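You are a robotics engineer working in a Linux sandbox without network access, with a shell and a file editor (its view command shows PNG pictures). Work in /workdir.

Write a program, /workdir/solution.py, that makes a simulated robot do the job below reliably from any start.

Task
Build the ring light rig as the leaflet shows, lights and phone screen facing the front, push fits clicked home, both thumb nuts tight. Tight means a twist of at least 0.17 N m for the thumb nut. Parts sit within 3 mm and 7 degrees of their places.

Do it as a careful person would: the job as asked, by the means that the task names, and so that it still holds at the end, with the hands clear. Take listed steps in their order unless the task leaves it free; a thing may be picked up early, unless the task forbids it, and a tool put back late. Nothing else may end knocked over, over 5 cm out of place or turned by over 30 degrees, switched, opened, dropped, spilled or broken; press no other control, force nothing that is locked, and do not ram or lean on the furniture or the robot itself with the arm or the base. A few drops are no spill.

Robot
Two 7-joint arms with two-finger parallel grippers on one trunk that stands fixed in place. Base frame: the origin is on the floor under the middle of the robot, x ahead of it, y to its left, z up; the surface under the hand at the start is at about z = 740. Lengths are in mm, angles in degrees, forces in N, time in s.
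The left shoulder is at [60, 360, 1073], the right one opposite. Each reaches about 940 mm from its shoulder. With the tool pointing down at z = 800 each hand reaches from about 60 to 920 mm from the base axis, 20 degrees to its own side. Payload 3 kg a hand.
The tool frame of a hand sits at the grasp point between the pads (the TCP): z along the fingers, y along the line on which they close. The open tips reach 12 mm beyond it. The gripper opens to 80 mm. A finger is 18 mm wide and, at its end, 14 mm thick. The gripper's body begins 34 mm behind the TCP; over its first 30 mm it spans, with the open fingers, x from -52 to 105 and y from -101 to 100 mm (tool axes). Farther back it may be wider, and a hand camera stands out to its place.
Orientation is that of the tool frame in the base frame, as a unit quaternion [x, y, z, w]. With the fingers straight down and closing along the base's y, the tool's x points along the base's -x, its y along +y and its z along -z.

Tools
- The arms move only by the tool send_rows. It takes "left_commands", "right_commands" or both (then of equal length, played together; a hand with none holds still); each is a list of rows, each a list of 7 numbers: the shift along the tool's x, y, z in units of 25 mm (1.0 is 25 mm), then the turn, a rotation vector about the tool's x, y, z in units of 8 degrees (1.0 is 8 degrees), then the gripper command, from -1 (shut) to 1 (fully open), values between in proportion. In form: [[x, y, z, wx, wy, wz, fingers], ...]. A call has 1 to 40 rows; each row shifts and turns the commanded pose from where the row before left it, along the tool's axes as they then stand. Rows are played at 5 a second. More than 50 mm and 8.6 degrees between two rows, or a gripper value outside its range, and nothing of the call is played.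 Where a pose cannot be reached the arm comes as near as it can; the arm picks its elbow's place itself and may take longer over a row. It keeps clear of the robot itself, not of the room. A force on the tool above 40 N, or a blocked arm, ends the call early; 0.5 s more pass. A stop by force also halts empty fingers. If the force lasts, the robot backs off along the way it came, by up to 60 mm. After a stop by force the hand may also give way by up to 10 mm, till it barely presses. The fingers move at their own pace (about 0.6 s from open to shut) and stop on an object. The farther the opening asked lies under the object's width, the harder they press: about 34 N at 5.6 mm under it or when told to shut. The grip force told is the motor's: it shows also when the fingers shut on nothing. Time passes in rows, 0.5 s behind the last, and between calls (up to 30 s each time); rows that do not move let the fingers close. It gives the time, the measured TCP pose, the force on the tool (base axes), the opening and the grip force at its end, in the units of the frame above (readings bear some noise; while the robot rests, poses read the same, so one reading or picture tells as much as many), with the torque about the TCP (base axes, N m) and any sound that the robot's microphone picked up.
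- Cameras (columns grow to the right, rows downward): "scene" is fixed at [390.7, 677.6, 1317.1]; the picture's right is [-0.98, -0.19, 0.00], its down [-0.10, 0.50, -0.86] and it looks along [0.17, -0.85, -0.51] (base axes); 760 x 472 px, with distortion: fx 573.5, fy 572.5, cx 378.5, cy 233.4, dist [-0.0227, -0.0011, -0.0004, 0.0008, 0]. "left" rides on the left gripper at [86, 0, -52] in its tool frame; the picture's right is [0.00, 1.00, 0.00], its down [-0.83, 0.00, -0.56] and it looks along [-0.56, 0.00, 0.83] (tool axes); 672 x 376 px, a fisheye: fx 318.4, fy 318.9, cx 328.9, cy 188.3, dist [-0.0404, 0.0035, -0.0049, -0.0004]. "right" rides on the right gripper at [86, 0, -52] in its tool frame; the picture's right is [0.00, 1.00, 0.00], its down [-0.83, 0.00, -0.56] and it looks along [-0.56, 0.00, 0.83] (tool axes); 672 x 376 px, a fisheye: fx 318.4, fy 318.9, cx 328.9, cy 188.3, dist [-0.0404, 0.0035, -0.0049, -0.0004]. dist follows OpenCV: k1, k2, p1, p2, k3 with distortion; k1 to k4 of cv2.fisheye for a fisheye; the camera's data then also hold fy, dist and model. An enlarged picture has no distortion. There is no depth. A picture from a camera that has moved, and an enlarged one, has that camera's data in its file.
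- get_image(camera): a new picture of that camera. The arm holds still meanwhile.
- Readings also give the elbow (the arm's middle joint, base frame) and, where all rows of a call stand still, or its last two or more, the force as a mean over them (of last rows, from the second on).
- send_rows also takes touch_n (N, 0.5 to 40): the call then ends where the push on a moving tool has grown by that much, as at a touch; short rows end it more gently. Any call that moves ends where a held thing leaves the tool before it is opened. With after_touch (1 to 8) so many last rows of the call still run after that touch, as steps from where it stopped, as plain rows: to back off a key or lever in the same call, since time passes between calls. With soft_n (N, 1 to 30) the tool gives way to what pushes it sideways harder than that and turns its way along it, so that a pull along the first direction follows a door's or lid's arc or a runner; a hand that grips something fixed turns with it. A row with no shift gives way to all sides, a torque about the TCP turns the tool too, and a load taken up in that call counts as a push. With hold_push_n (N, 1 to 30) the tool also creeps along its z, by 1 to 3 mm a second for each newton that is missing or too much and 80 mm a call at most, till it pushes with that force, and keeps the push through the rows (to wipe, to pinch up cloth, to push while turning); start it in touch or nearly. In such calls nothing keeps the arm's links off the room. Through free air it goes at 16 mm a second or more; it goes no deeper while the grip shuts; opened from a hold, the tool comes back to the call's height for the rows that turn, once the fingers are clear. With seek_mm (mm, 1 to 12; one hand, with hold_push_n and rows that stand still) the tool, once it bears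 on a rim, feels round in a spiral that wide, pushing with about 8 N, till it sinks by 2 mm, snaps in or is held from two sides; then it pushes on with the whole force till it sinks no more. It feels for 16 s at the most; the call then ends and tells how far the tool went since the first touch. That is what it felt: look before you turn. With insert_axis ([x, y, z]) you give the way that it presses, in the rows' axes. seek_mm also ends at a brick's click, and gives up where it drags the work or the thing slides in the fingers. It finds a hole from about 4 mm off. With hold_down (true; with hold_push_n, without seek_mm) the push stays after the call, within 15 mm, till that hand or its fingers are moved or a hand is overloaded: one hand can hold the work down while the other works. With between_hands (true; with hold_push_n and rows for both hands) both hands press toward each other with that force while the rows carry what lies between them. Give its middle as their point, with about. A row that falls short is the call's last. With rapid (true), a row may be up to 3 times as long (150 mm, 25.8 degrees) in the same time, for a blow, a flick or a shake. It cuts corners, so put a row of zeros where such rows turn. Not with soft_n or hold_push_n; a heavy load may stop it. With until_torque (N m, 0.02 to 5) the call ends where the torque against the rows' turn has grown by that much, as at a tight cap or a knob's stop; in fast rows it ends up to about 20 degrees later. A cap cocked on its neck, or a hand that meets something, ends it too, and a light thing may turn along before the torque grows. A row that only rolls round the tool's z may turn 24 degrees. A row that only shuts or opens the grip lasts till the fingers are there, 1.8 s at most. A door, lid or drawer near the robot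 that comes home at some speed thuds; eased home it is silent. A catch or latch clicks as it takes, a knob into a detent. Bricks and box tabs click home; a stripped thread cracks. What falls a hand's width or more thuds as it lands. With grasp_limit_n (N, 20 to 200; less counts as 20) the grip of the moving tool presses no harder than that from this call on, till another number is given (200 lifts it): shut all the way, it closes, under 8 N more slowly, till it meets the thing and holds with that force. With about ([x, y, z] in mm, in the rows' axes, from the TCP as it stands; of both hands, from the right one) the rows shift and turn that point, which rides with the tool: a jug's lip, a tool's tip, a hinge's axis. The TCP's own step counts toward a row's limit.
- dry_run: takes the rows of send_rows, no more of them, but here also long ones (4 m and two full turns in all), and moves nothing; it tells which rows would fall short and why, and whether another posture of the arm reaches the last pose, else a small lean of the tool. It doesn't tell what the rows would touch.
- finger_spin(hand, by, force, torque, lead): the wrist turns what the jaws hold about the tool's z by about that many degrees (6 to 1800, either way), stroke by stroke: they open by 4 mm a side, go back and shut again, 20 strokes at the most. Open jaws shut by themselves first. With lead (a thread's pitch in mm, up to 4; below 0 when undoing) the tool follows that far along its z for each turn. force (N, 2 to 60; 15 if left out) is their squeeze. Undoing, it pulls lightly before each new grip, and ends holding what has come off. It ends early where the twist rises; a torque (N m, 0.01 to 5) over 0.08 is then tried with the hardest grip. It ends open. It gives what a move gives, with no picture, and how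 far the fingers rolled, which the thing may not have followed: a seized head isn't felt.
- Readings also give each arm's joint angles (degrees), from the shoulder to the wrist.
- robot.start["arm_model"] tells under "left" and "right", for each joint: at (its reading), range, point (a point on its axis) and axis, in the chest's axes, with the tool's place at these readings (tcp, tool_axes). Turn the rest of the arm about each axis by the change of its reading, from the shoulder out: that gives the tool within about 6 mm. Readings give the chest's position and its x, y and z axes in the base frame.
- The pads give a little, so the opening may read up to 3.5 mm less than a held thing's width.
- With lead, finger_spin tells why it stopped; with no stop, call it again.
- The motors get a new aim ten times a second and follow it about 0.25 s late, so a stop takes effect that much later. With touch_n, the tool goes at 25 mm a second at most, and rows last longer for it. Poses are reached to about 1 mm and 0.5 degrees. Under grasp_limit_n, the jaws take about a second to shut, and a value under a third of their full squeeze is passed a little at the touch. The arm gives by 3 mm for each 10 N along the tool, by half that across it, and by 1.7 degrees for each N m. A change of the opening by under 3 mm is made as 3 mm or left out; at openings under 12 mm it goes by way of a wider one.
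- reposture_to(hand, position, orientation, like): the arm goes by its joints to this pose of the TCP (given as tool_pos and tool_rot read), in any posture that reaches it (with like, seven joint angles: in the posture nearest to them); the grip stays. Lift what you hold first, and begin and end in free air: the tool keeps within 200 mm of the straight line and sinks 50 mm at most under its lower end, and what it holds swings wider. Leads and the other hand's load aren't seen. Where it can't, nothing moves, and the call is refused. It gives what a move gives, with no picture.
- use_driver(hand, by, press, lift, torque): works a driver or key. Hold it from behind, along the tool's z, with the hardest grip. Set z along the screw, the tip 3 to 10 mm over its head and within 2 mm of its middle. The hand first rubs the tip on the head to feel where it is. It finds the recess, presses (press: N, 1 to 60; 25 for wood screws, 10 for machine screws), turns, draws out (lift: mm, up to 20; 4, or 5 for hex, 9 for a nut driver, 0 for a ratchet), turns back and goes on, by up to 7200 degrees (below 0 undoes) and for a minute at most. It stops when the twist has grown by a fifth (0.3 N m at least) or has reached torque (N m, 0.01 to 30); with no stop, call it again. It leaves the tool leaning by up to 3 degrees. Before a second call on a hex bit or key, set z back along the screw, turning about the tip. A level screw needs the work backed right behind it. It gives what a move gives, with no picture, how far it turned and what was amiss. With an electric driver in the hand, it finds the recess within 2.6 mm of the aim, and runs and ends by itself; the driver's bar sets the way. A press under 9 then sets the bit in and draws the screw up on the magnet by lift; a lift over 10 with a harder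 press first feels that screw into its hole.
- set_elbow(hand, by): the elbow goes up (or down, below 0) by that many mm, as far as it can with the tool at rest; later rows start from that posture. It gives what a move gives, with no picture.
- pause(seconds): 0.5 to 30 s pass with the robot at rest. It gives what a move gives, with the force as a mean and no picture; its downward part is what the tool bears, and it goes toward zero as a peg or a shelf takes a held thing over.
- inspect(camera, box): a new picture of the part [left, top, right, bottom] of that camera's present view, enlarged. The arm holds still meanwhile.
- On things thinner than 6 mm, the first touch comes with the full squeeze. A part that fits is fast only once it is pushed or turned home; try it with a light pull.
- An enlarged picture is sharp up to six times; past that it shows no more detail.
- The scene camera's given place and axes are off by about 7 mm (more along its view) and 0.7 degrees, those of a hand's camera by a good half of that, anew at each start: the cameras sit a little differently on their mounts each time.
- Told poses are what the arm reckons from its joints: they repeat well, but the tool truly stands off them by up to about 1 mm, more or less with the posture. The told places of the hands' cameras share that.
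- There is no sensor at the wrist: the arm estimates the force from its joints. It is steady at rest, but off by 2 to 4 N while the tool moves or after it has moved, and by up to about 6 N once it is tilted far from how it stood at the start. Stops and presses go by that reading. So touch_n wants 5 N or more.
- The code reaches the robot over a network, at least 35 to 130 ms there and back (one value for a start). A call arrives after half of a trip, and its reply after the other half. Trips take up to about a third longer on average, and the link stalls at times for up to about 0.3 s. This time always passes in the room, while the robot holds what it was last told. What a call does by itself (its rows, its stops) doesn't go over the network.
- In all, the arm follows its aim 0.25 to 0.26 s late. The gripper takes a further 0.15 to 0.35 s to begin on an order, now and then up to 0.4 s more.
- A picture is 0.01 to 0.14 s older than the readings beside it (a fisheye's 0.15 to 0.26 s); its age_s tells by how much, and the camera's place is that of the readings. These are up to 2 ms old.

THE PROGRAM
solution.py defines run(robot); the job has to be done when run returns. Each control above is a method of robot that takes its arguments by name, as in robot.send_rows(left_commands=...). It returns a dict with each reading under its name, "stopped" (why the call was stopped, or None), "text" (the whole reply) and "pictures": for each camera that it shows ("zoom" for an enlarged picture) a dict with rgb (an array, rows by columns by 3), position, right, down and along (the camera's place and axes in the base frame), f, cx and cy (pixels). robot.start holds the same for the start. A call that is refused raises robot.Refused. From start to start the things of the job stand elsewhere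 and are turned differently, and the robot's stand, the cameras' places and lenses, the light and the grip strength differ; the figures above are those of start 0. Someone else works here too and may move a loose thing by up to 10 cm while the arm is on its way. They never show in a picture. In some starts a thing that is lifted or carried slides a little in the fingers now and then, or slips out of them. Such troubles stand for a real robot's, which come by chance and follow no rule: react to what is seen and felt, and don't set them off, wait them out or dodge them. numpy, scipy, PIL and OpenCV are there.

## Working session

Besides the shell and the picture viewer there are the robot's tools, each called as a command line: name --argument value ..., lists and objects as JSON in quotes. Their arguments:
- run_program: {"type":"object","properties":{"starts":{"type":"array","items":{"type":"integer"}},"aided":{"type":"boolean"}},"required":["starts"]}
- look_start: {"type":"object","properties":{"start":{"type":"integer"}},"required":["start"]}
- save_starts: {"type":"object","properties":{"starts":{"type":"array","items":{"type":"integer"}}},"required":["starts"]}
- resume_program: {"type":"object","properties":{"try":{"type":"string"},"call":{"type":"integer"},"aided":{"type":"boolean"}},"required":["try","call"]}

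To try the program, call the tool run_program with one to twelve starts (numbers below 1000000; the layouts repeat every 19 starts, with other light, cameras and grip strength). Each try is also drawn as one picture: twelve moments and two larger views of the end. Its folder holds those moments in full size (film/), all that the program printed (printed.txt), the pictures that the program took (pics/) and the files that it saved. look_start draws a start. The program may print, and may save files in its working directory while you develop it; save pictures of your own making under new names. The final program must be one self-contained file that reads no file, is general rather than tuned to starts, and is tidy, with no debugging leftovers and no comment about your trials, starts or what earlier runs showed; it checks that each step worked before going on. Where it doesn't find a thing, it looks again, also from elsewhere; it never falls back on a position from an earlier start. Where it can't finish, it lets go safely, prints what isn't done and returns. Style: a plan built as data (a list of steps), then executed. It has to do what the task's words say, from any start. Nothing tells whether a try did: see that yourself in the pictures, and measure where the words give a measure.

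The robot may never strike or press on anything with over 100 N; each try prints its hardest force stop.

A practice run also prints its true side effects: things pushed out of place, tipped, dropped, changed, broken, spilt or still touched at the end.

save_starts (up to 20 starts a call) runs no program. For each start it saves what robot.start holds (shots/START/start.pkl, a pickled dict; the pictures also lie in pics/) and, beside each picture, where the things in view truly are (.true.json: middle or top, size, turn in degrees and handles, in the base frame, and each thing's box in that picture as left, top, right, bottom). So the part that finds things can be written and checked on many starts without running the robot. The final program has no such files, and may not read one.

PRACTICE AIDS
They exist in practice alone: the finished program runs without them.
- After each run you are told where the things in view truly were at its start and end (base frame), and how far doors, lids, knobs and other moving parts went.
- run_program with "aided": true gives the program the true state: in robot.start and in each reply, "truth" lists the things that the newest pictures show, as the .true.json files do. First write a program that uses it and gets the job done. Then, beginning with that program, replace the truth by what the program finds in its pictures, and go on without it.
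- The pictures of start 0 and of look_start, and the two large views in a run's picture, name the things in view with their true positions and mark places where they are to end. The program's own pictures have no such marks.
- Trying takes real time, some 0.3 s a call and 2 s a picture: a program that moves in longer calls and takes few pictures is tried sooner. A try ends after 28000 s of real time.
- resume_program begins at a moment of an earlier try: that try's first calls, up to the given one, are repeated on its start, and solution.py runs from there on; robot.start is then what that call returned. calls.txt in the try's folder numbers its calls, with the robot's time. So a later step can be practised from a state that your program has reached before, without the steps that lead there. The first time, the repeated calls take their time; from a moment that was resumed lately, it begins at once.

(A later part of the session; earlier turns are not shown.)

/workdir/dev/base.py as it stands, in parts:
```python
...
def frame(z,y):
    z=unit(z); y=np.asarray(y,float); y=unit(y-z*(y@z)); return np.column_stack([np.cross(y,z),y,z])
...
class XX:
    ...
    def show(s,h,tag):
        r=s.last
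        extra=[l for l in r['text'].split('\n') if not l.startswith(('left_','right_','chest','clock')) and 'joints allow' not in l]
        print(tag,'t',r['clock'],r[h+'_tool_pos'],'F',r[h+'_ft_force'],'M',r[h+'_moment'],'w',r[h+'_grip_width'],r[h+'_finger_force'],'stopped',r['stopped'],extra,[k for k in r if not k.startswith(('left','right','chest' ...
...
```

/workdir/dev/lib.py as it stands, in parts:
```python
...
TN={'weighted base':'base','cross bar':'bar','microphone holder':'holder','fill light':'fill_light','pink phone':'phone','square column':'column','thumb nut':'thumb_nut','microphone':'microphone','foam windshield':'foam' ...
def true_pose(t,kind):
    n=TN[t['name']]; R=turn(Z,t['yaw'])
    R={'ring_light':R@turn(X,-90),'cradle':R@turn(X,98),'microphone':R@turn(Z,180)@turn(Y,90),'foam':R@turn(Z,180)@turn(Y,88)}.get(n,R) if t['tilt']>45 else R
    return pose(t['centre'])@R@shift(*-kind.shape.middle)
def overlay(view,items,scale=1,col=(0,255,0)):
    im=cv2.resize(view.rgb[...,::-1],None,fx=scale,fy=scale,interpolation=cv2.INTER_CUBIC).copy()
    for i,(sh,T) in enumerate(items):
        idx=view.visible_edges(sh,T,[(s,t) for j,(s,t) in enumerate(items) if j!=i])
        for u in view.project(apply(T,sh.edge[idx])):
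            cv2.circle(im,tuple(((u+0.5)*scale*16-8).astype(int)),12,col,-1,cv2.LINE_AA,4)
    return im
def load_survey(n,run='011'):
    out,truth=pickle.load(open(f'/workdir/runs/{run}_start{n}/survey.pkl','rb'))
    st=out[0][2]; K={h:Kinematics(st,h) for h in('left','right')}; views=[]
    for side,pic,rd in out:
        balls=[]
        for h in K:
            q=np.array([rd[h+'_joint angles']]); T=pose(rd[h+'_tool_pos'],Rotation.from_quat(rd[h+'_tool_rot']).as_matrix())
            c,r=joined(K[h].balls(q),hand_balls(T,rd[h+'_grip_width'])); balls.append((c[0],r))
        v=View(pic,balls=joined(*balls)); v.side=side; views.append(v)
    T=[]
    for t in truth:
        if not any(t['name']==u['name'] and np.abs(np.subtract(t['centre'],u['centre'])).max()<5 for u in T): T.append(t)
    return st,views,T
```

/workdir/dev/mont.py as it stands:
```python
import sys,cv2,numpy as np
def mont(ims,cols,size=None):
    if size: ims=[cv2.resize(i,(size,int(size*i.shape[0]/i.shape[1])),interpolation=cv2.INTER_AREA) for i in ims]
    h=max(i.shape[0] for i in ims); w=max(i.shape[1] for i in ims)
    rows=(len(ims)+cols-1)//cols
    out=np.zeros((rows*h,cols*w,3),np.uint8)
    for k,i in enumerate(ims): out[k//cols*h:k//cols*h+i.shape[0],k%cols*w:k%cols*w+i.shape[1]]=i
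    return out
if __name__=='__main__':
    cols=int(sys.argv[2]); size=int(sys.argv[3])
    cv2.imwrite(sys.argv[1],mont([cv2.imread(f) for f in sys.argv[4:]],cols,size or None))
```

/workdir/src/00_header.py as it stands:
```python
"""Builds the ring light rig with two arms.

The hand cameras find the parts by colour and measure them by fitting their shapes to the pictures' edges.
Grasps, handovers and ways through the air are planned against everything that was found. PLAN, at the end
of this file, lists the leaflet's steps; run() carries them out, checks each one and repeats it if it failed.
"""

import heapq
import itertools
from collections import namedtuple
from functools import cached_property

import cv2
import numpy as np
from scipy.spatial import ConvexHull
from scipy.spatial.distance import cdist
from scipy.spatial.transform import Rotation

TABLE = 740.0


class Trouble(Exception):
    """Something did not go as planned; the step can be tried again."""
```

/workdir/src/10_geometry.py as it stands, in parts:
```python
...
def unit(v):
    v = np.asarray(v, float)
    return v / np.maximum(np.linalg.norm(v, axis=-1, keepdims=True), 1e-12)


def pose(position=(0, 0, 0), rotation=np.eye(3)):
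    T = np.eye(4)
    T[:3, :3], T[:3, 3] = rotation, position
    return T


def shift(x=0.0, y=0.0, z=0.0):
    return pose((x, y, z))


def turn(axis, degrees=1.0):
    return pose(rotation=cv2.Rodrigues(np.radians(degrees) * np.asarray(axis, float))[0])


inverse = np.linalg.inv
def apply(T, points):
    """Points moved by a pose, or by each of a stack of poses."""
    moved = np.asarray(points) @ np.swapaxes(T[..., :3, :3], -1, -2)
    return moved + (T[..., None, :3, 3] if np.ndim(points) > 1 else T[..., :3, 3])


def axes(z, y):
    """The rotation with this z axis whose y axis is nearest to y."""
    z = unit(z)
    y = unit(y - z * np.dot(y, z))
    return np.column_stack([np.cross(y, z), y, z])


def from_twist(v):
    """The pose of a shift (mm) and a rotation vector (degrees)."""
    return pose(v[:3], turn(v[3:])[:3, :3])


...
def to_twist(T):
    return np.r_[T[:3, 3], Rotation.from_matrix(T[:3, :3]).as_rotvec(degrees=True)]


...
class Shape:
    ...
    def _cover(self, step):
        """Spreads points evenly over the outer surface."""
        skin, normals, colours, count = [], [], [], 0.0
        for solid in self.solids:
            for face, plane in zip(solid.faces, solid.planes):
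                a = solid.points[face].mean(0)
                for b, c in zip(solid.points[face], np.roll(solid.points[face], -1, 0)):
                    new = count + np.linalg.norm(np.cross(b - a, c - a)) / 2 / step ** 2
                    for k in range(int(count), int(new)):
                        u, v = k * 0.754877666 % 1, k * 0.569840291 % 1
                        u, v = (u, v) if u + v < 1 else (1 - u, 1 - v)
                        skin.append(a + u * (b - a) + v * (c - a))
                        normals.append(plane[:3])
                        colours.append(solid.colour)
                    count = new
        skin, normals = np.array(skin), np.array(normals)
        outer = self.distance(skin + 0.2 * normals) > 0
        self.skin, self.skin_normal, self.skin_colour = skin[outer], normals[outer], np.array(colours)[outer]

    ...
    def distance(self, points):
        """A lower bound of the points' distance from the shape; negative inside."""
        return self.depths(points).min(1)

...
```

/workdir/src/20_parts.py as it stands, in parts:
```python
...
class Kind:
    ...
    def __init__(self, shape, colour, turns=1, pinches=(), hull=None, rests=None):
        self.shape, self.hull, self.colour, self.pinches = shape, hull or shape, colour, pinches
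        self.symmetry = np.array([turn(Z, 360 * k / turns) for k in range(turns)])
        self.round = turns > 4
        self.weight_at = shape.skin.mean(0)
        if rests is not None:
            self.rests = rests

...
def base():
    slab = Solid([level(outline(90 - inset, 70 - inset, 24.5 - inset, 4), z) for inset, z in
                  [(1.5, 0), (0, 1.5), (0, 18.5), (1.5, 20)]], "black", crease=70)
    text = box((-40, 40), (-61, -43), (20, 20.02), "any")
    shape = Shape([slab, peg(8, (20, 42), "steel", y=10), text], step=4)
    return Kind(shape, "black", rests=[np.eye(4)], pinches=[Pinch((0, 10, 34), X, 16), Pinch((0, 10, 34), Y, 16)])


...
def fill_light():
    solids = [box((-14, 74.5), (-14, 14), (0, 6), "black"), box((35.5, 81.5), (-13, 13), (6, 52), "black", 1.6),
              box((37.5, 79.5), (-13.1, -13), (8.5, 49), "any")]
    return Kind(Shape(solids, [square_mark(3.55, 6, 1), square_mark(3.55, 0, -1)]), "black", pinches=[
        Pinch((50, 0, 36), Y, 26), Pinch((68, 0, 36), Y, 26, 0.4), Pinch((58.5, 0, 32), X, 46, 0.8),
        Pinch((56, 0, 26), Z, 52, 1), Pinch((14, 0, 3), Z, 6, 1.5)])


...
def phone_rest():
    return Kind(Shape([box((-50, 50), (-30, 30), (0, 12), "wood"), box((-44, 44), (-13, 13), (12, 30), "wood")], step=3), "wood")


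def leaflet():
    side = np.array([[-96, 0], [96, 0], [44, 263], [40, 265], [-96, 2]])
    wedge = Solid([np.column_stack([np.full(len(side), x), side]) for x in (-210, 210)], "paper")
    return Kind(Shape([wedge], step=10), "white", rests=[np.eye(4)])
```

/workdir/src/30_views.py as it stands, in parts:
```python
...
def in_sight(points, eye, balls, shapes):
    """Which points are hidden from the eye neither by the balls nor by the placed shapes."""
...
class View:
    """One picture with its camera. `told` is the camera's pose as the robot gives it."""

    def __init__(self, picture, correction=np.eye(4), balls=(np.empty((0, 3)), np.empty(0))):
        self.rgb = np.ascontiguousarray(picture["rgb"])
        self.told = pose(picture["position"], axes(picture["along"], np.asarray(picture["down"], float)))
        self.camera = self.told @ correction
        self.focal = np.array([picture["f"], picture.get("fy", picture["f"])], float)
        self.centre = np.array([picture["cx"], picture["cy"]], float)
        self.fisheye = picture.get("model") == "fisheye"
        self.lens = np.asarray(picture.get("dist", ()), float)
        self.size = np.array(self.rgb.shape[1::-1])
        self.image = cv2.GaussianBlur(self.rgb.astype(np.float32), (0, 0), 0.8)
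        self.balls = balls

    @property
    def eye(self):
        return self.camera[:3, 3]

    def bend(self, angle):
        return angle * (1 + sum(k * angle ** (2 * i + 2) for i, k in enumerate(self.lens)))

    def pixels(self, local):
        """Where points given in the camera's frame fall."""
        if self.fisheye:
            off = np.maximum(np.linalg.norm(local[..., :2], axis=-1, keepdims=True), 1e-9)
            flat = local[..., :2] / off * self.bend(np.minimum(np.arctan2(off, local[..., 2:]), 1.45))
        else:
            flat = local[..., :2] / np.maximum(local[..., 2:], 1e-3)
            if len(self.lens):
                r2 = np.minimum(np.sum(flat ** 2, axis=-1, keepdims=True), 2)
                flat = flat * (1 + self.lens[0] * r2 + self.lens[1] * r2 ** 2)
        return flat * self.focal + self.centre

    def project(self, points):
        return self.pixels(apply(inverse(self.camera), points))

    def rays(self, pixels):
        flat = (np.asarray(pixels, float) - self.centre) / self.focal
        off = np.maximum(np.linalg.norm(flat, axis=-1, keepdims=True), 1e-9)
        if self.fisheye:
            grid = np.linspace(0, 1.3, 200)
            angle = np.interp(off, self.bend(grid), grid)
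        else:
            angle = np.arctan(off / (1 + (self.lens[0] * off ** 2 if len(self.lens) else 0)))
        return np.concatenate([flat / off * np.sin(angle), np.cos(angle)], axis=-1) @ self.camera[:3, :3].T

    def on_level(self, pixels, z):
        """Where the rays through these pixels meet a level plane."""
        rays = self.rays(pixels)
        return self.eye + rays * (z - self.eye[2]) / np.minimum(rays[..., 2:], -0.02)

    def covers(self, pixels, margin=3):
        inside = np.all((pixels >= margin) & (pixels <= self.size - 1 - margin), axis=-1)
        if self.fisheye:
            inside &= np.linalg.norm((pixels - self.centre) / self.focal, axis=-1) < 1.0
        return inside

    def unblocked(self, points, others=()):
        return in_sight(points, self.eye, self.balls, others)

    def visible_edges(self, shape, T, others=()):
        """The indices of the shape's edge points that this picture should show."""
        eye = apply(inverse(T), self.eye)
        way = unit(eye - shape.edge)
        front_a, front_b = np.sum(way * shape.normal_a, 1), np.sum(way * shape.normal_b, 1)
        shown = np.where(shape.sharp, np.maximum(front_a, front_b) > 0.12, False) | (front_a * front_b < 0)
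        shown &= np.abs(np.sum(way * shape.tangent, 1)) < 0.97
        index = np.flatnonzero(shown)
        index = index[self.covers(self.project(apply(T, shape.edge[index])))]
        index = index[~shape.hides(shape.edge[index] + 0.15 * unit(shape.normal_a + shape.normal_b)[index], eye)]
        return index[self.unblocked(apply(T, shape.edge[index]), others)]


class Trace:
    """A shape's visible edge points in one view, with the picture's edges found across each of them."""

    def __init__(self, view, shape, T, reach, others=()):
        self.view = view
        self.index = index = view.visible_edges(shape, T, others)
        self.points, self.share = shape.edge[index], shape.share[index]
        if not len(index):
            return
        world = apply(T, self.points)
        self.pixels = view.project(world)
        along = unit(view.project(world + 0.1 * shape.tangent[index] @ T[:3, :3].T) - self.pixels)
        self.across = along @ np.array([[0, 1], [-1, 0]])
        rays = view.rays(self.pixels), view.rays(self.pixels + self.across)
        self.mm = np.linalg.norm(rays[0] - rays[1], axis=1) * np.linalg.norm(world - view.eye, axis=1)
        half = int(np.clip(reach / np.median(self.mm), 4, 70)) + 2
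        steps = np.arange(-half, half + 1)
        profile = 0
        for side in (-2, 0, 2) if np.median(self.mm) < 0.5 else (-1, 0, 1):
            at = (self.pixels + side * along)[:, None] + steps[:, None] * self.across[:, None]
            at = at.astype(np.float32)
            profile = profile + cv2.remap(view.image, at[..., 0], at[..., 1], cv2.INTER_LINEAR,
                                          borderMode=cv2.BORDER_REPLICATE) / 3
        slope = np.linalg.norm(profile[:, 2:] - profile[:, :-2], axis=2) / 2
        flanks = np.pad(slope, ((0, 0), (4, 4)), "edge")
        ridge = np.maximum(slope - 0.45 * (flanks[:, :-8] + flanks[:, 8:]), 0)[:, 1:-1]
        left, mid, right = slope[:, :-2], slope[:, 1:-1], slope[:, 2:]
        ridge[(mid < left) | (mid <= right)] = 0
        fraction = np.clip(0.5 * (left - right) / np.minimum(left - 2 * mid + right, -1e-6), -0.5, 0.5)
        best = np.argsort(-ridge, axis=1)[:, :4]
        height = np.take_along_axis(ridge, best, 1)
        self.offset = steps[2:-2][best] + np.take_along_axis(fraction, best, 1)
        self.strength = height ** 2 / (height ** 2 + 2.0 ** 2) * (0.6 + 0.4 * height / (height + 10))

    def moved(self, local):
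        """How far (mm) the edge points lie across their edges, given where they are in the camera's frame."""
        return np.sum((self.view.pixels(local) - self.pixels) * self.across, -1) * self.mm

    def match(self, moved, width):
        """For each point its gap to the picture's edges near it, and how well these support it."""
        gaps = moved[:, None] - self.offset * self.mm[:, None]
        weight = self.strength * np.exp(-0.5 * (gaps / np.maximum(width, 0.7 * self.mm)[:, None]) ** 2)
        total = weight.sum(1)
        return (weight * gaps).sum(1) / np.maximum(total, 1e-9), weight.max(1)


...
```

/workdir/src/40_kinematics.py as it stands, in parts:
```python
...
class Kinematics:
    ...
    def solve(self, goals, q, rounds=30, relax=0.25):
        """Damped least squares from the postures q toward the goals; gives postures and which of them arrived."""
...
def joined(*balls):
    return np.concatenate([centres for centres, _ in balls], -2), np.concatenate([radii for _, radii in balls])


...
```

View /workdir/dev/m1.png

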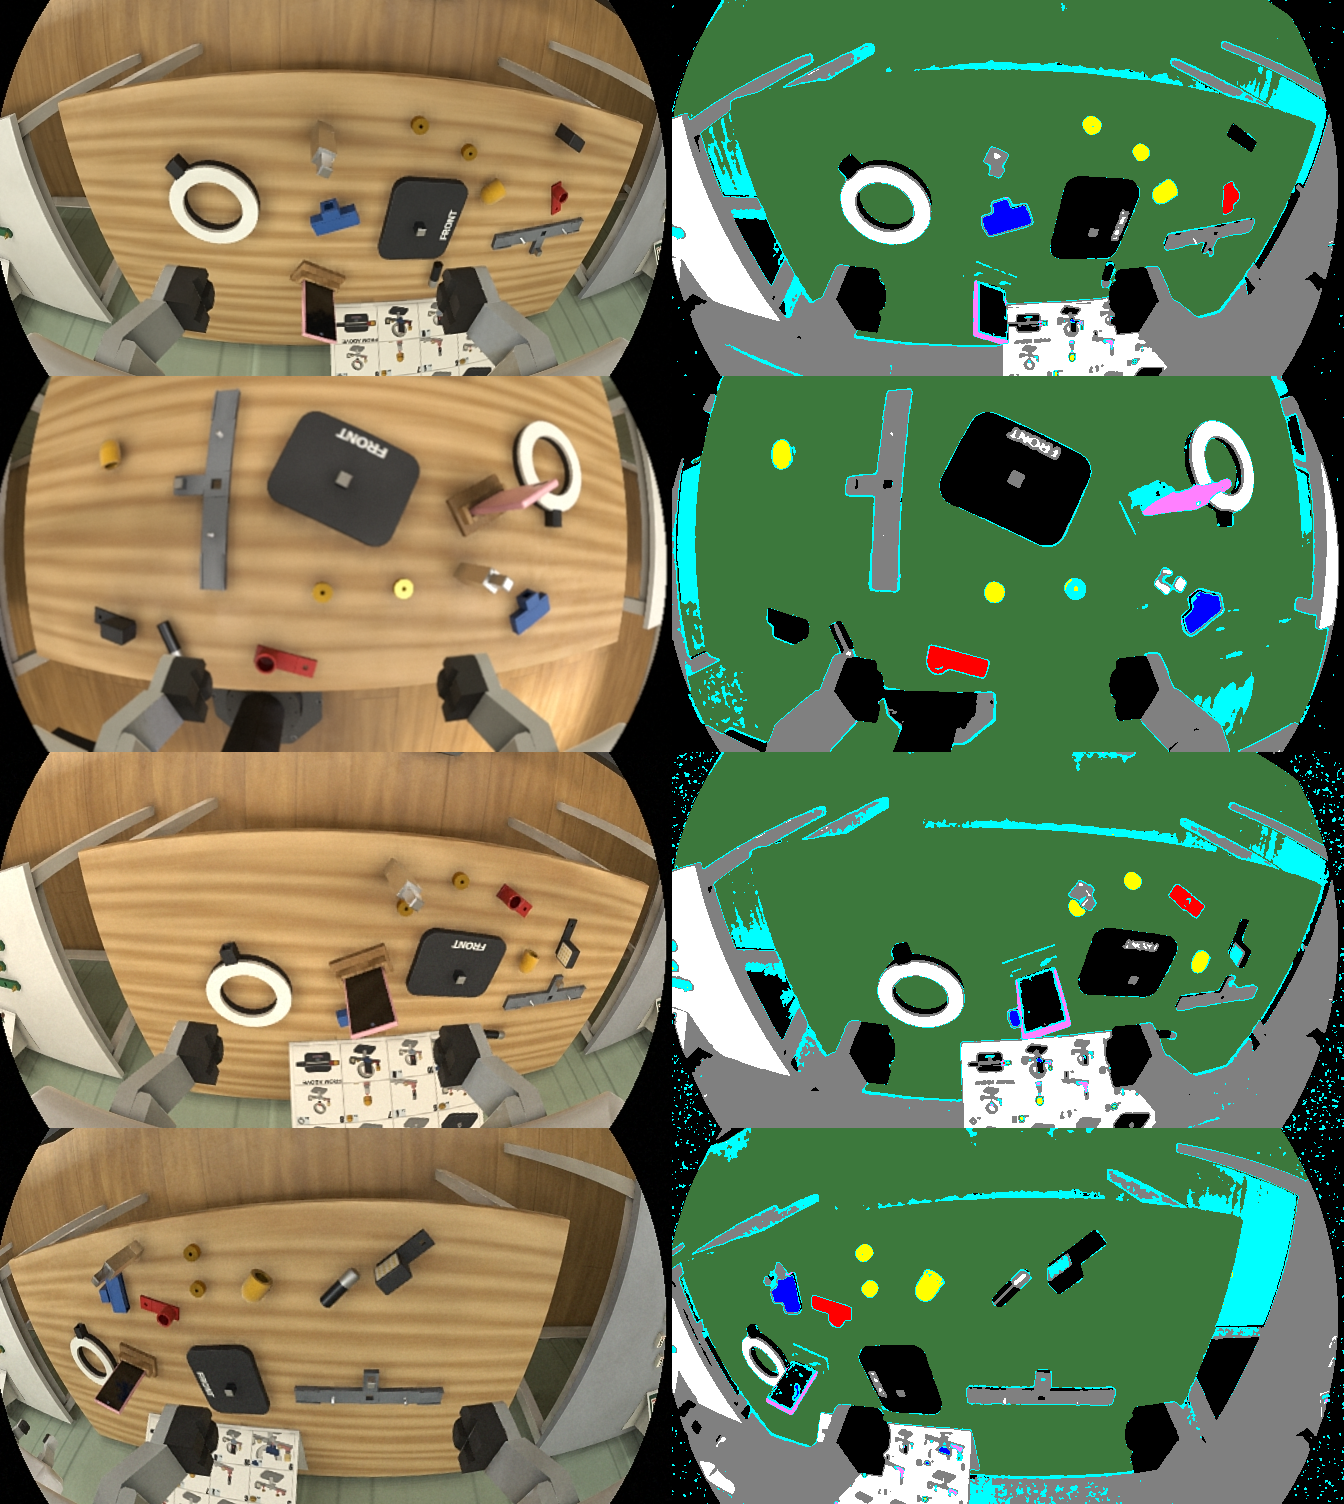

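```bash
cd /workdir && python3 - <<'E'
s=open('src/30_views.py').read()
i=s.index('class Trace:')
head=s[:i]
head=head.replace('''    """One picture with its camera. `told` is the camera's pose as the robot gives it."""

    def __init__(self, picture, correction=np.eye(4), balls=(np.empty((0, 3)), np.empty(0))):
        self.rgb = np.ascontiguousarray(picture["rgb"])
        self.told = pose(picture["position"], axes(picture["along"], np.asarray(picture["down"], float)))
        self.camera = self.told @ correction
''','''    """One picture with its camera, and the balls that cover the robot as it stood."""

    def __init__(self, picture, side, correction, balls):
        self.side, self.balls = side, balls
        self.camera = pose(picture["position"], axes(picture["along"], np.asarray(picture["down"], float))) @ correction
''').replace('''        self.size = np.array(self.rgb.shape[1::-1])
        self.image = cv2.GaussianBlur(self.rgb.astype(np.float32), (0, 0), 0.8)
        self.balls = balls
''','''        self.image = cv2.GaussianBlur(np.ascontiguousarray(picture["rgb"], np.float32), (0, 0), 0.8)
        self.size = np.array(self.image.shape[1::-1])

    def moved(self, twist):
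        other = copy.copy(self)
        other.camera = self.camera @ from_twist(twist)
        return other
''').replace('''            flat = local[..., :2] / np.maximum(local[..., 2:], 1e-3)
            if len(self.lens):
                r2 = np.minimum(np.sum(flat ** 2, axis=-1, keepdims=True), 2)
                flat = flat * (1 + self.lens[0] * r2 + self.lens[1] * r2 ** 2)
''','''            flat = local[..., :2] / np.maximum(local[..., 2:], 1.0)
''').replace('''        if self.fisheye:
            grid = np.linspace(0, 1.3, 200)
            angle = np.interp(off, self.bend(grid), grid)
        else:
            angle = np.arctan(off / (1 + (self.lens[0] * off ** 2 if len(self.lens) else 0)))
''','''        grid = np.linspace(0, 1.3, 200)
        angle = np.interp(off, self.bend(grid), grid) if self.fisheye else np.arctan(off)
''').replace('''    def unblocked(self, points, others=()):
        return in_sight(points, self.eye, self.balls, others)

''','').replace('self.unblocked(apply(T, shape.edge[index]), others)','in_sight(apply(T, shape.edge[index]), self.eye, self.balls, others)')
tail='''class Trace:
    """A shape's visible edge points in one view, with the picture's edges found across each of them."""

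    def __init__(self, view, shape, T, index, reach):
        self.points, self.share = apply(T, shape.edge[index]), shape.share[index]
        tangent, pixels = shape.tangent[index] @ T[:3, :3].T, view.project(self.points)
        self.outward = unit(np.cross(self.points - view.eye, tangent))
        along = unit(view.project(self.points + 0.1 * tangent) - pixels)
        across = along @ np.array([[0, 1], [-1, 0]])
        mm = 0.1 / np.sum((view.project(self.points + 0.1 * self.outward) - pixels) * across, 1)
        self.pixel = np.abs(mm)
        half = int(np.clip(reach / np.median(self.pixel), 4, 90)) + 2
        steps = np.arange(-half, half + 1)
        profile = 0
        for side in (-2, 0, 2) if np.median(self.pixel) < 0.5 else (-1, 0, 1):
            at = ((pixels + side * along)[:, None] + steps[:, None] * across[:, None]).astype(np.float32)
            profile += cv2.remap(view.image, at[..., 0], at[..., 1], cv2.INTER_LINEAR, borderMode=cv2.BORDER_REPLICATE) / 3
        slope = np.linalg.norm(profile[:, 2:] - profile[:, :-2], axis=2) / 2
        flanks = np.pad(slope, ((0, 0), (4, 4)), "edge")
        ridge = np.maximum(slope - 0.45 * (flanks[:, :-8] + flanks[:, 8:]), 0)[:, 1:-1]
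        left, mid, right = slope[:, :-2], slope[:, 1:-1], slope[:, 2:]
        ridge[(mid < left) | (mid <= right)] = 0
        fraction = np.clip(0.5 * (left - right) / np.minimum(left - 2 * mid + right, -1e-6), -0.5, 0.5)
        best = np.argsort(-ridge, axis=1)[:, :4]
        height = np.take_along_axis(ridge, best, 1)
        self.offsets = (steps[2:-2][best] + np.take_along_axis(fraction, best, 1)) * mm[:, None]
        self.strength = height ** 2 / (height ** 2 + 2.0 ** 2) * (0.6 + 0.4 * height / (height + 10))

    def slopes(self, frame):
        """How far each point moves across its edge under a small twist in this frame."""
        moment = np.radians(np.cross(self.points - frame[:3, 3], self.outward))
        return np.hstack([self.outward @ frame[:3, :3], moment @ frame[:3, :3]])

    def match(self, moved, width):
        """For each point, once moved so far, its gap to the picture's edges near it and how well these support it."""
        gaps = moved[:, None] - self.offsets
        weight = self.strength * np.exp(-0.5 * (gaps / np.maximum(width, 0.7 * self.pixel)[:, None]) ** 2)
        return (weight * gaps).sum(1) / np.maximum(weight.sum(1), 1e-9), weight.max(1)


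Guess = namedtuple("Guess", "shape pose frame spread")
Fit = namedtuple("Fit", "poses support mounts")


def fit(guesses, views, others=(), reach=8.0, shake=(0.7, 0.1), mount=(0.01, 0.01)):
    """Fits shapes to the views' edges. A guess may be off by its spread (a twist in its frame), each view by
    `shake` and each hand's camera by `mount` (mm, degrees). Gives the poses, the share of each shape's edges
    that the pictures bear out, and the twists that correct the two cameras."""
    spread = np.concatenate([guess.spread for guess in guesses] + [np.repeat(shake, 3)] * len(views) + [np.repeat(mount, 3)] * 2)
    values = np.zeros((len(spread) // 6, 6))
    placed = lambda: [g.frame @ from_twist(v) @ inverse(g.frame) @ g.pose for g, v in zip(guesses, values)]
    support = np.zeros((len(guesses), 2))
    for stage in np.geomspace(reach, 1.5, 3):
        shapes, traced, traces = [(g.shape, T) for g, T in zip(guesses, placed())], values.copy(), []
        for k, view in enumerate(views, len(guesses)):
            arm = len(values) - 2 + SIDES.index(view.side)
            view = view.moved(values[k] + values[arm])
            for i, (shape, T) in enumerate(shapes):
                index = view.visible_edges(shape, T, shapes[:i] + shapes[i + 1:] + list(others))
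                if len(index):
                    trace = Trace(view, shape, T, index, 1.5 * stage)
                    slopes = np.hstack([trace.slopes(guesses[i].frame)] + 2 * [-trace.slopes(view.camera)])
                    traces.append((trace, slopes, (6 * np.array([[i], [k], [arm]]) + np.arange(6)).ravel()))
        for width in stage * np.geomspace(0.6, 0.2, 8):
            normal, pull = np.diag(spread ** -2.0), values.ravel() / spread ** 2
            support[:] = 0
            for trace, slopes, columns in traces:
                gap, borne = trace.match(slopes @ (values - traced).ravel()[columns], width)
                weight = trace.share * borne / (borne + 0.15) / np.maximum(2 * width, 1.5 * trace.pixel) ** 2
                normal[np.ix_(columns, columns)] += slopes.T @ (slopes * weight[:, None])
                pull[columns] += slopes.T @ (weight * gap)
                support[columns[0] // 6] += np.array([borne, np.ones(len(borne))]) @ (trace.share / np.maximum(trace.pixel, 0.5))
            values = values - np.linalg.solve(normal, pull).reshape(-1, 6)
    return Fit(placed(), support[:, 0] / (support[:, 1] + 5), values[-2:])


'''
open('src/30_views.py','w').write(head+tail)
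s=open('src/00_header.py').read().replace('import heapq','import copy\nimport heapq').replace('TABLE = 740.0','TABLE = 740.0\nSIDES = ("left", "right")')
open('src/00_header.py','w').write(s)
s=open('src/10_geometry.py').read().replace('outer = self.distance(skin + 0.2 * normals) > 0','outer = self.distance(skin + 0.01 * normals) > 0')
open('src/10_geometry.py','w').write(s)
s=open('dev/lib.py').read().replace("v=View(pic,balls=joined(*balls)); v.side=side; views.append(v)","v=View(pic,side,np.eye(4),joined(*balls)); views.append(v)").replace("view.rgb[...,::-1]","view.image[...,::-1].astype(np.uint8)")
open('dev/lib.py','w').write(s)
E
cat > src/35_finding.py <<'E'
# ---------------------------------------------------------------------------------------------
# Finding things by their colours
# ---------------------------------------------------------------------------------------------

# Ranges of brightness, red over green and green over blue, as logarithms of their ratio to the table's.
HUES = {
    "wood": ((-0.62, 0.35), (-0.08, 0.12), (-0.11, 0.15)),
    "black": ((-9, -0.62), (-0.33, 0.08), (-0.48, 0.05)),
    "grey": ((-0.62, 0.25), (-0.32, -0.08), (-0.48, -0.14)),
    "white": ((0.25, 9), (-0.32, -0.08), (-0.48, -0.14)),
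    "red": ((-9, 9), (0.33, 9), (-0.6, 0.25)),
    "blue": ((-9, 9), (-9, -0.3), (-9, -0.52)),
    "yellow": ((-9, 9), (-0.25, 0.3), (0.26, 9)),
    "pink": ((-0.6, 9), (-0.03, 0.3), (-0.5, -0.14)),
}
LABELS = ["hidden", "other", *HUES]

# How much a pixel of each hue speaks for a surface of some colour. Hues that are not named speak against it.
EVIDENCE = {
    "black": {"black": 1, "grey": 0.1},
    "grey": {"grey": 1, "black": 0.2, "white": 0},
    "steel": {"grey": 1, "white": 1, "wood": 0, "black": -0.3, "other": 0.2},
    "white": {"white": 1, "grey": 0.2},
    "paper": {"white": 1, "grey": -0.1, "black": 0, "other": 0},
    "print": {"white": 2, "grey": 1.5, "black": 0.3, "other": 0.5, "wood": 0},
    "red": {"red": 1, "pink": 0.3},
    "blue": {"blue": 1, "grey": 0, "black": 0},
    "yellow": {"yellow": 1, "other": 0},
    "pink": {"pink": 1, "other": 0, "red": 0, "white": 0},
    "wood": {"wood": 0, "other": 0},
}
VOTES = {colour: np.array([{"hidden": 0, "other": -0.3, **votes}.get(label, -1) for label in LABELS])
         for colour, votes in EVIDENCE.items()}

BENCH = np.array([(260, -950), (1060, 650)])


def hue_map(view, known):
    """Each pixel's index into LABELS. What the robot or the known shapes cover counts as hidden."""
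    hidden = np.zeros(view.image.shape[:2], np.uint8)
    for shape, T in known:
        if apply(inverse(view.camera), apply(T, shape.points))[:, 2].min() > 5:
            for solid in shape.solids:
                corners = apply(T, solid.points)
                points = np.vstack([corners, (corners + np.roll(corners, 1, 0)) / 2])
                cv2.fillConvexPoly(hidden, cv2.convexHull(view.project(points).round().astype(np.int32)), 1)
    coarse = np.mgrid[2:view.size[1]:4, 2:view.size[0]:4][::-1].transpose(1, 2, 0)
    spots = view.on_level(coarse, TABLE)
    clear = in_sight(spots.reshape(-1, 3), view.eye, view.balls, []).reshape(coarse.shape[:2]) & view.covers(coarse, 0)
    hidden = (cv2.dilate(hidden, np.ones((5, 5))) > 0) | (cv2.resize(clear.astype(np.uint8), view.size, interpolation=0) == 0)
    logs = np.log(view.image + 8)
    on_bench = np.all((spots[..., :2] > BENCH[0] + 150) & (spots[..., :2] < BENCH[1] - 150), -1)
    bare = logs[2::4, 2::4][(on_bench & clear) if np.sum(on_bench & clear) > 200 else np.ones_like(clear)]
    warmth = bare[:, 0] - bare[:, 2]
    logs -= np.median(bare[np.abs(warmth - np.percentile(warmth, 70)) < 0.12], 0)
    features = np.dstack([logs.mean(2), logs[..., 0] - logs[..., 1], logs[..., 1] - logs[..., 2]])
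    labels = np.ones(hidden.shape, np.uint8)
    for index, ranges in enumerate(map(np.array, HUES.values()), 2):
        labels[np.all((features > ranges[:, 0]) & (features < ranges[:, 1]), 2)] = index
    return labels * ~hidden


def colour_votes(shape, poses, views, maps, samples=150):
    """For each pose the pixels' votes for the shape standing there, and how many pixels it should show."""
    some = np.unique(np.linspace(0, len(shape.skin) - 1, samples).astype(int))
    table = np.array([VOTES[colour] for colour in shape.skin_colour[some]])
    points, normals = apply(poses, shape.skin[some]), shape.skin_normal[some] @ poses[:, :3, :3].transpose(0, 2, 1)
    votes, shown = np.zeros(len(poses)), np.zeros(len(poses))
    for view, labels in zip(views, maps):
        way, pixels = view.eye - points, view.project(points)
        column, row = np.moveaxis(np.clip(pixels.round(), 0, view.size - 1).astype(int), -1, 0)
        label = labels[row, column] * view.covers(pixels, 0)
        area = np.maximum(np.sum(way * normals, -1), 0) / np.maximum(np.sum(way ** 2, -1), 150 ** 2) ** 1.5 * (label > 0)
        votes += np.sum(area * table[np.arange(len(some)), label], 1)
        shown += np.sum(area, 1)
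    scale = (320 * shape.spacing) ** 2 * len(shape.skin) / len(some)
    return votes * scale, shown * scale


def climb(shape, poses, frames, moves, views, maps):
    """Improves each pose's votes by ever smaller moves (twists in its frame). Gives the poses, best first."""
    for size in (8, 8, 4, 4, 4, 2, 2, 1, 1):
        steps = np.array([np.eye(4)] + [from_twist(sign * size * np.array(move)) for move in moves for sign in (1, -1)])
        tried = frames[:, None] @ steps @ (inverse(frames) @ poses)[:, None]
        votes = colour_votes(shape, tried.reshape(-1, 4, 4), views, maps, 300)[0].reshape(len(poses), -1)
        best = votes.argmax(1)
        poses, frames = tried[np.arange(len(poses)), best], frames @ steps[best]
    return poses[np.argsort(-votes.max(1))]


def distinct(kind, poses, count, within=15):
    """The first few poses that differ from one another."""
    kept, probe = [], kind.shape.middle + 20 * np.eye(3)
    for T in poses:
        twins = apply(T @ kind.symmetry, probe)
        if all(np.linalg.norm(twins - apply(other, probe), axis=2).max(1).min() > within for other in kept):
            kept.append(T)
            if len(kept) == count:
                break
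    return np.array(kept)


def lying(kind, T, spread=10.0):
    """The guess that a thing lies on a level surface near this pose."""
    return Guess(kind.shape, T, pose(apply(T, kind.shape.middle)), np.array([spread, spread, 0.2, *kind.rocking, spread]))


def blob_middles(views, maps, colour, height):
    """Where patches of a colour would lie if they were at this height."""
    found = []
    for view, labels in zip(views, maps):
        mask = cv2.morphologyEx((VOTES[colour][labels] >= 1).astype(np.uint8), cv2.MORPH_OPEN, np.ones((3, 3)))
        _, _, stats, middles = cv2.connectedComponentsWithStats(mask)
        found += list(view.on_level(middles[1:][stats[1:, cv2.CC_STAT_AREA] > 12], height))
    found = np.reshape(found, (-1, 3))
    found = found[np.all((found[:, :2] > BENCH[0]) & (found[:, :2] < BENCH[1]), 1)]
    return found[np.unique(np.round(found / 15), axis=0, return_index=True)[1]]


def search(kind, views, known, plausible, floors=(TABLE,), shake=(0.7, 0.1)):
    """The pose in which a thing of this kind best explains the views, lying on one of the floors; or None."""
    shape, maps, poses = kind.shape, [hue_map(view, known) for view in views], []
    for rest, floor in itertools.product(kind.rests, floors):
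        telling = shape.skin_colour == kind.colour
        weight = telling * (0.05 + np.maximum(shape.skin_normal @ rest[2, :3], 0))
        middle = np.average(apply(rest, shape.skin), 0, weight)
        yaws = 24 // len(kind.symmetry) if abs(rest[2, 2]) > 0.99 else 24
        poses += [shift(x, y, floor) @ turn(Z, 15 * k) @ shift(-middle[0], -middle[1]) @ rest
                  for x, y, _ in blob_middles(views, maps, kind.colour, floor + middle[2]) for k in range(yaws)]
    poses = np.array([T for T in poses if plausible(T)])
    if not len(poses):
        return None
    votes = np.concatenate([colour_votes(shape, part, views, maps)[0] for part in np.array_split(poses, 1 + len(poses) // 1000)])
    poses = distinct(kind, poses[np.argsort(-votes)], 40)
    frames = np.array([pose(apply(T, shape.middle)) for T in poses])
    moves = [(1, 0, 0, 0, 0, 0), (0, 1, 0, 0, 0, 0), (0, 0, 0, 0, 0, min(80 / shape.radius, 2))]
    return best_fitting(kind, [lying(kind, T) for T in distinct(kind, climb(shape, poses, frames, moves, views, maps), 6)],
                        views, maps, known, shake)


def best_fitting(kind, guesses, views, maps, known, shake):
    """Of the guesses, once fitted, the pose that both colours and edges bear out best; or None."""
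    best, most = None, 0.0
    for guess in guesses:
        result = fit([guess], views, known, shake=shake)
        (votes,), (shown,) = colour_votes(kind.shape, np.array(result.poses), views, maps, 2000)
        if DEBUG: print('   ', apply(result.poses[0], kind.shape.middle), result.poses[0][2,:3], f'{votes:.0f} {votes/(shown+1e-9):.2f} {result.support[0]:.2f}')
        if votes > kind.least_vote * shown and result.support[0] > 0.25 and votes * result.support[0] ** 2 > most:
            best, most = result.poses[0], votes * result.support[0] ** 2
    return best


E
python3 - <<'E'
s=open('/workdir/src/20_parts.py').read()
s=s.replace('''        self.weight_at = shape.skin.mean(0)
''','''        self.weight_at = shape.skin.mean(0)
        self.rocking, self.least_vote = (0.5, 0.5), 0.1
''').replace('(20, 20.02), "any")','(20, 20.02), "print")').replace('(8.5, 49), "any")','(8.5, 49), "print")')
s=s.replace('''"wood")], step=3), "wood")''','''"wood")], step=3), "wood", rests=[np.eye(4)])''').replace('step=10), "white"','step=10), "paper"')
open('/workdir/src/20_parts.py','w').write(s)
E
cat > dev/t5.py <<'E'
from lib import *
import lib
lib.DEBUG='-v' in sys.argv
KI={n:globals()[n]() for n in TN.values()}
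def err(k,T,Tt):
    e=[to_twist(inverse(Tt@shift(*k.shape.middle))@T@S@shift(*k.shape.middle)) for S in k.symmetry]
    e=min(e,key=lambda v:np.linalg.norm(v[3:]))
    return np.linalg.norm(e[:3]),np.linalg.norm(e[3:5] if k.round else e[3:])
for n in [int(a) for a in sys.argv[1:] if a!='-v']:
    st,views,truth=load_survey(n); t0=time.time()
    items=[(TN[t['name']],true_pose(t,KI[TN[t['name']]])) for t in truth]
    known=[];out=[];names=[]
    for m in ['leaflet','base','ring_light','phone','bar','holder','cradle','fill_light','microphone','foam','thumb_nut','thumb_nut','column']:
        k=KI[m]
        pl=(lambda T:T[0,3]>700 and T[0,1]>0.7) if m=='leaflet' else (lambda T:True)
        if lib.DEBUG: print(m)
        T=search(k,views,known,pl,shake=(3,0.4))
        if T is None: out.append(m+' NONE'); continue
        known.append((k.shape,T)); names.append(m)
        out.append(m[:4]+' %.0f/%.0f'%min(err(k,T,Tt) for mm,Tt in items if mm==m))
    print(n,'%.0fs'%(time.time()-t0),*out)
    r=fit([lying(KI[m],T,5) for m,(s,T) in zip(names,known)][1:],views,known[:1],shake=(0.5,0.05),mount=(4,0.5))
    print('  joint',*[m[:4]+' %.1f/%.1f:%.2f'%(*min(err(KI[m],T,Tt) for mm,Tt in items if mm==m),s) for m,T,s in zip(names[1:],r.poses,r.support)]); print('  ',r.mounts.ravel())
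E
cd dev && python3 t5.py 0 -v | cut -c1-250
```

```text
leaflet
    [ 957.94 -269.65  872.5 ] [-0.01 -0.    1.  ] 1461 0.02 0.27
    [ 951.51 -150.64  872.5 ] [ 0. -0.  1.] 583 0.01 0.13
    [ 950.39 -144.64  872.48] [0. 0. 1.] -4153 -0.06 0.12
    [ 969.44 -325.19  872.51] [ 0. -0.  1.] -3424 -0.06 0.15
    [ 923.89 -100.47  872.51] [-0. -0.  1.] -16374 -0.21 0.12
    [ 964.63 -323.82  872.52] [ 0.01 -0.    1.  ] -6725 -0.10 0.17
base
    [ 657.56 -229.09  760.95] [ 0. -0.  1.] 43450 0.80 0.67
    [ 658.64 -228.9   760.96] [-0.  0.  1.] 38604 0.72 0.49
    [ 651.97 -227.17  760.91] [ 0.01 -0.    1.  ] 43348 0.79 0.53
    [ 653.84 -228.57  760.95] [-0.01  0.    1.  ] 38432 0.71 0.49
    [ 660.33 -224.19  760.99] [ 0. -0.  1.] 31641 0.59 0.11
    [ 652.53 -229.2   760.97] [-0.01  0.    1.  ] 29968 0.55 0.13
ring_light
    [ 598.98 -598.75  751.98] [ 0. -1. -0.] 11580 0.45 0.58
    [ 616.52 -606.58  751.98] [-0. -1. -0.] 10944 0.44 0.59
    [ 909.14 -152.41  832.51] [ 0.01 -0.    1.  ] 2632 0.28 0.21
    [741.6  445.66 832.48] [-0.  0.  1.] 2674 0.19 0.09
    [764.71 443.83 832.5 ] [0. 0. 1.] 2471 0.19 0.10
    [1008.85 -107.98  752.  ] [-0. -1.  0.] 1716 0.24 0.23
phone
    [ 824.04 -431.93  822.94] [0.   0.01 1.  ] 2571 0.22 0.34
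    [ 821.42 -419.04  822.98] [0. 0. 1.] 1900 0.15 0.25
    [ 809.26 -414.99  823.  ] [0.   0.01 1.  ] 3369 0.24 0.40
    [ 824.62 -438.68  822.99] [-0.    0.01  1.  ] 2331 0.23 0.29
    [ 941.39 -150.2   822.99] [-0. -0.  1.] -699 -0.15 0.30
    [ 979.88 -433.04  744.54] [-0.01 -1.   -0.  ] -783 -0.21 0.18
bar
    [743.29 106.07 755.51] [-0.  0.  1.] 13204 0.55 0.33
    [685.7  108.66 755.46] [-0.01  0.01  1.  ] 9715 0.39 0.39
    [690.2   97.79 755.46] [0.01 0.01 1.  ] 10390 0.42 0.30
    [637.16 591.04 782.01] [ 0.01 -1.    0.  ] 10032 1.00 0.15
    [626.02 576.09 781.99] [-0.02 -1.   -0.  ] 9850 0.98 0.10
    [635.15 611.38 769.75] [ 0.02 -0.71 -0.7 ] 9866 1.00 0.20
holder
    [615.81 108.61 755.93] [-0. -0.  1.] 2494 0.41 0.44
    [622.31 107.32 755.98] [ 0.   -0.01  1.  ] 2358 0.42 0.39
    [621.6  101.79 756.  ] [-0.01 -0.01  1.  ] 1814 0.40 0.21
    [625.6   92.23 754.74] [-0.02  1.    0.  ] 1917 0.48 0.19
    [625.73 110.22 754.75] [-0.02 -1.   -0.  ] 1898 0.51 0.20
    [611.63 100.96 750.02] [-0.44  0.01 -0.9 ] 1373 0.27 0.24
cradle
    [ 638.95 -391.24  752.83] [-0.    0.99 -0.14] 5110 0.59 0.54
    [ 648.16 -386.91  752.81] [-0.    0.99 -0.13] 3977 0.46 0.28
    [ 647.75 -390.92  752.84] [-0.    0.99 -0.14] 3578 0.42 0.15
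    [ 645.9  -391.18  752.82] [-0.01  0.99 -0.15] 3909 0.43 0.17
    [ 633.98 -380.01  752.82] [ 0.    0.99 -0.15] 2917 0.33 0.20
    [ 632.57 -391.29  752.85] [-0.    0.99 -0.14] 3013 0.33 0.24
fill_light
    [458.92  70.39 765.97] [0.01 0.   1.  ] 4805 0.47 0.46
    [459.39  64.34 765.99] [ 0.   -0.01  1.  ] 2289 0.22 0.21
    [828.13 488.74 757.07] [ 0.66  0.   -0.75] 2680 0.72 0.13
    [842.86 486.02 766.01] [-0.02 -0.01 -1.  ] 2572 0.75 0.15
    [829.97 466.92 766.  ] [-0. -0. -1.] 2670 0.72 0.14
    [819.26 490.85 757.06] [ 0.66  0.   -0.75] 2646 0.72 0.12
microphone
    [ 819.   -160.29  750.83] [0.47 0.88 0.  ] 1411 0.55 0.62
    [860.34 472.25 750.85] [0.47 0.88 0.01] 784 0.63 0.28
    [836.99 498.71 750.85] [ 0.47  0.88 -0.  ] 853 0.59 0.14
    [845.39 451.01 750.84] [0.47 0.88 0.  ] 856 0.62 0.19
    [840.02 490.83 750.84] [ 0.47  0.88 -0.  ] 806 0.58 0.26
    [826.37 461.2  775.5 ] [-0. -0. -1.] 823 0.56 0.21
foam
    [586.53 -97.65 762.99] [-0.  0.  1.] 1721 0.36 0.26
    [585.67 -98.1  758.78] [1.  0.1 0. ] 1732 0.35 0.24
    [588.13 -99.98 758.78] [ 1.   0.1 -0. ] 1817 0.36 0.28
    [ 587.97 -102.01  758.76] [1.   0.1  0.01] 1787 0.35 0.33
    [591.12 -98.96 758.79] [ 1.   0.1 -0. ] 1471 0.30 0.19
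    [ 588.35 -101.49  758.81] [1.  0.1 0. ] 1185 0.24 0.24
thumb_nut
    [ 465.9  -267.13  747.98] [-0.  0. -1.] 863 0.44 0.41
    [ 507.3  -169.49  747.98] [ 0.  0. -1.] 825 0.41 0.39
    [ 465.5  -267.25  747.96] [ 0. -0.  1.] 736 0.37 0.53
    [ 503.25 -170.42  747.98] [0. 0. 1.] 489 0.24 0.45
    [ 465.31 -262.51  753.2 ] [-0.47  0.88 -0.  ] 408 0.24 0.30
    [ 461.38 -266.31  753.21] [-0.47  0.88 -0.  ] 489 0.29 0.31
thumb_nut
    [ 507.3  -169.49  747.98] [ 0.  0. -1.] 825 0.41 0.39
    [ 503.25 -170.42  747.98] [0. 0. 1.] 489 0.24 0.45
    [ 503.24 -167.68  753.22] [-0.47  0.88 -0.  ] 237 0.14 0.31
    [ 504.2  -170.4   753.22] [-0.47  0.88  0.  ] 334 0.21 0.27
    [ 503.08 -170.37  753.2 ] [-0.47  0.88 -0.01] 348 0.21 0.32
    [ 504.31 -171.72  753.22] [-0.47  0.88 -0.  ] 327 0.19 0.32
column
    [ 903.38 -146.12  802.02] [ 0.01 -0.    1.  ] 3398 0.86 0.22
    [638.58 576.04 752.  ] [-0.  1.  0.] 3286 0.99 0.15
    [630.87 580.94 752.  ] [ 0.  1. -0.] 3242 1.00 0.19
    [630.77 607.87 751.99] [ 0.  1. -0.] 2968 1.00 0.14
    [645.85 603.83 751.99] [ 0.    1.   -0.01] 3049 1.00 0.16
    [640.12 594.27 751.99] [0. 1. 0.] 3144 1.00 0.11
0 37s leaflet NONE base 1/0 ring 5/14 phon 2/11 bar 50/180 hold 5/1 crad 2/0 fill 10/0 micr 8/0 foam 3/2 thum 6/0 thum 6/180 column NONE
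  joint ring 3.9/14.3:0.56 phon 0.7/0.5:0.44 bar 49.0/179.7:0.44 hold 2.3/1.0:0.42 crad 1.3/0.3:0.60 fill 2.3/0.5:0.61 micr 0.8/0.4:0.65 foam 1.2/2.0:0.34 thum 2.0/0.1:0.57 thum 1.9/179.6:0.28
   [-2.48  6.33  0.48 -0.37 -0.18  0.    3.1   2.98 -1.15 -0.52 -0.37 -0.01]
```

```bash
cd /workdir/dev && cat > t6.py <<'E'
from lib import *
KI={n:globals()[n]() for n in TN.values()}
ims=[]
for n in (0,5):
    st,views,truth=load_survey(n)
    print([t for t in truth if t['name']=='leaflet'])
    items=[(KI[TN[t['name']]].shape,true_pose(t,KI[TN[t['name']]])) for t in truth]
    for k in (0,2,3): ims.append(overlay(views[k],items,1.1))
cv2.imwrite('m1.png',mont(ims,2))
E
python3 t6.py
```

```text
[]
[{'name': 'leaflet', 'centre': [921.0, -261.0, 873.0], 'size': [420.0, 193.0, 265.0], 'yaw': -86.0, 'tilt': 0, 'foot_top_z': [740.0, 1005.0]}]
```

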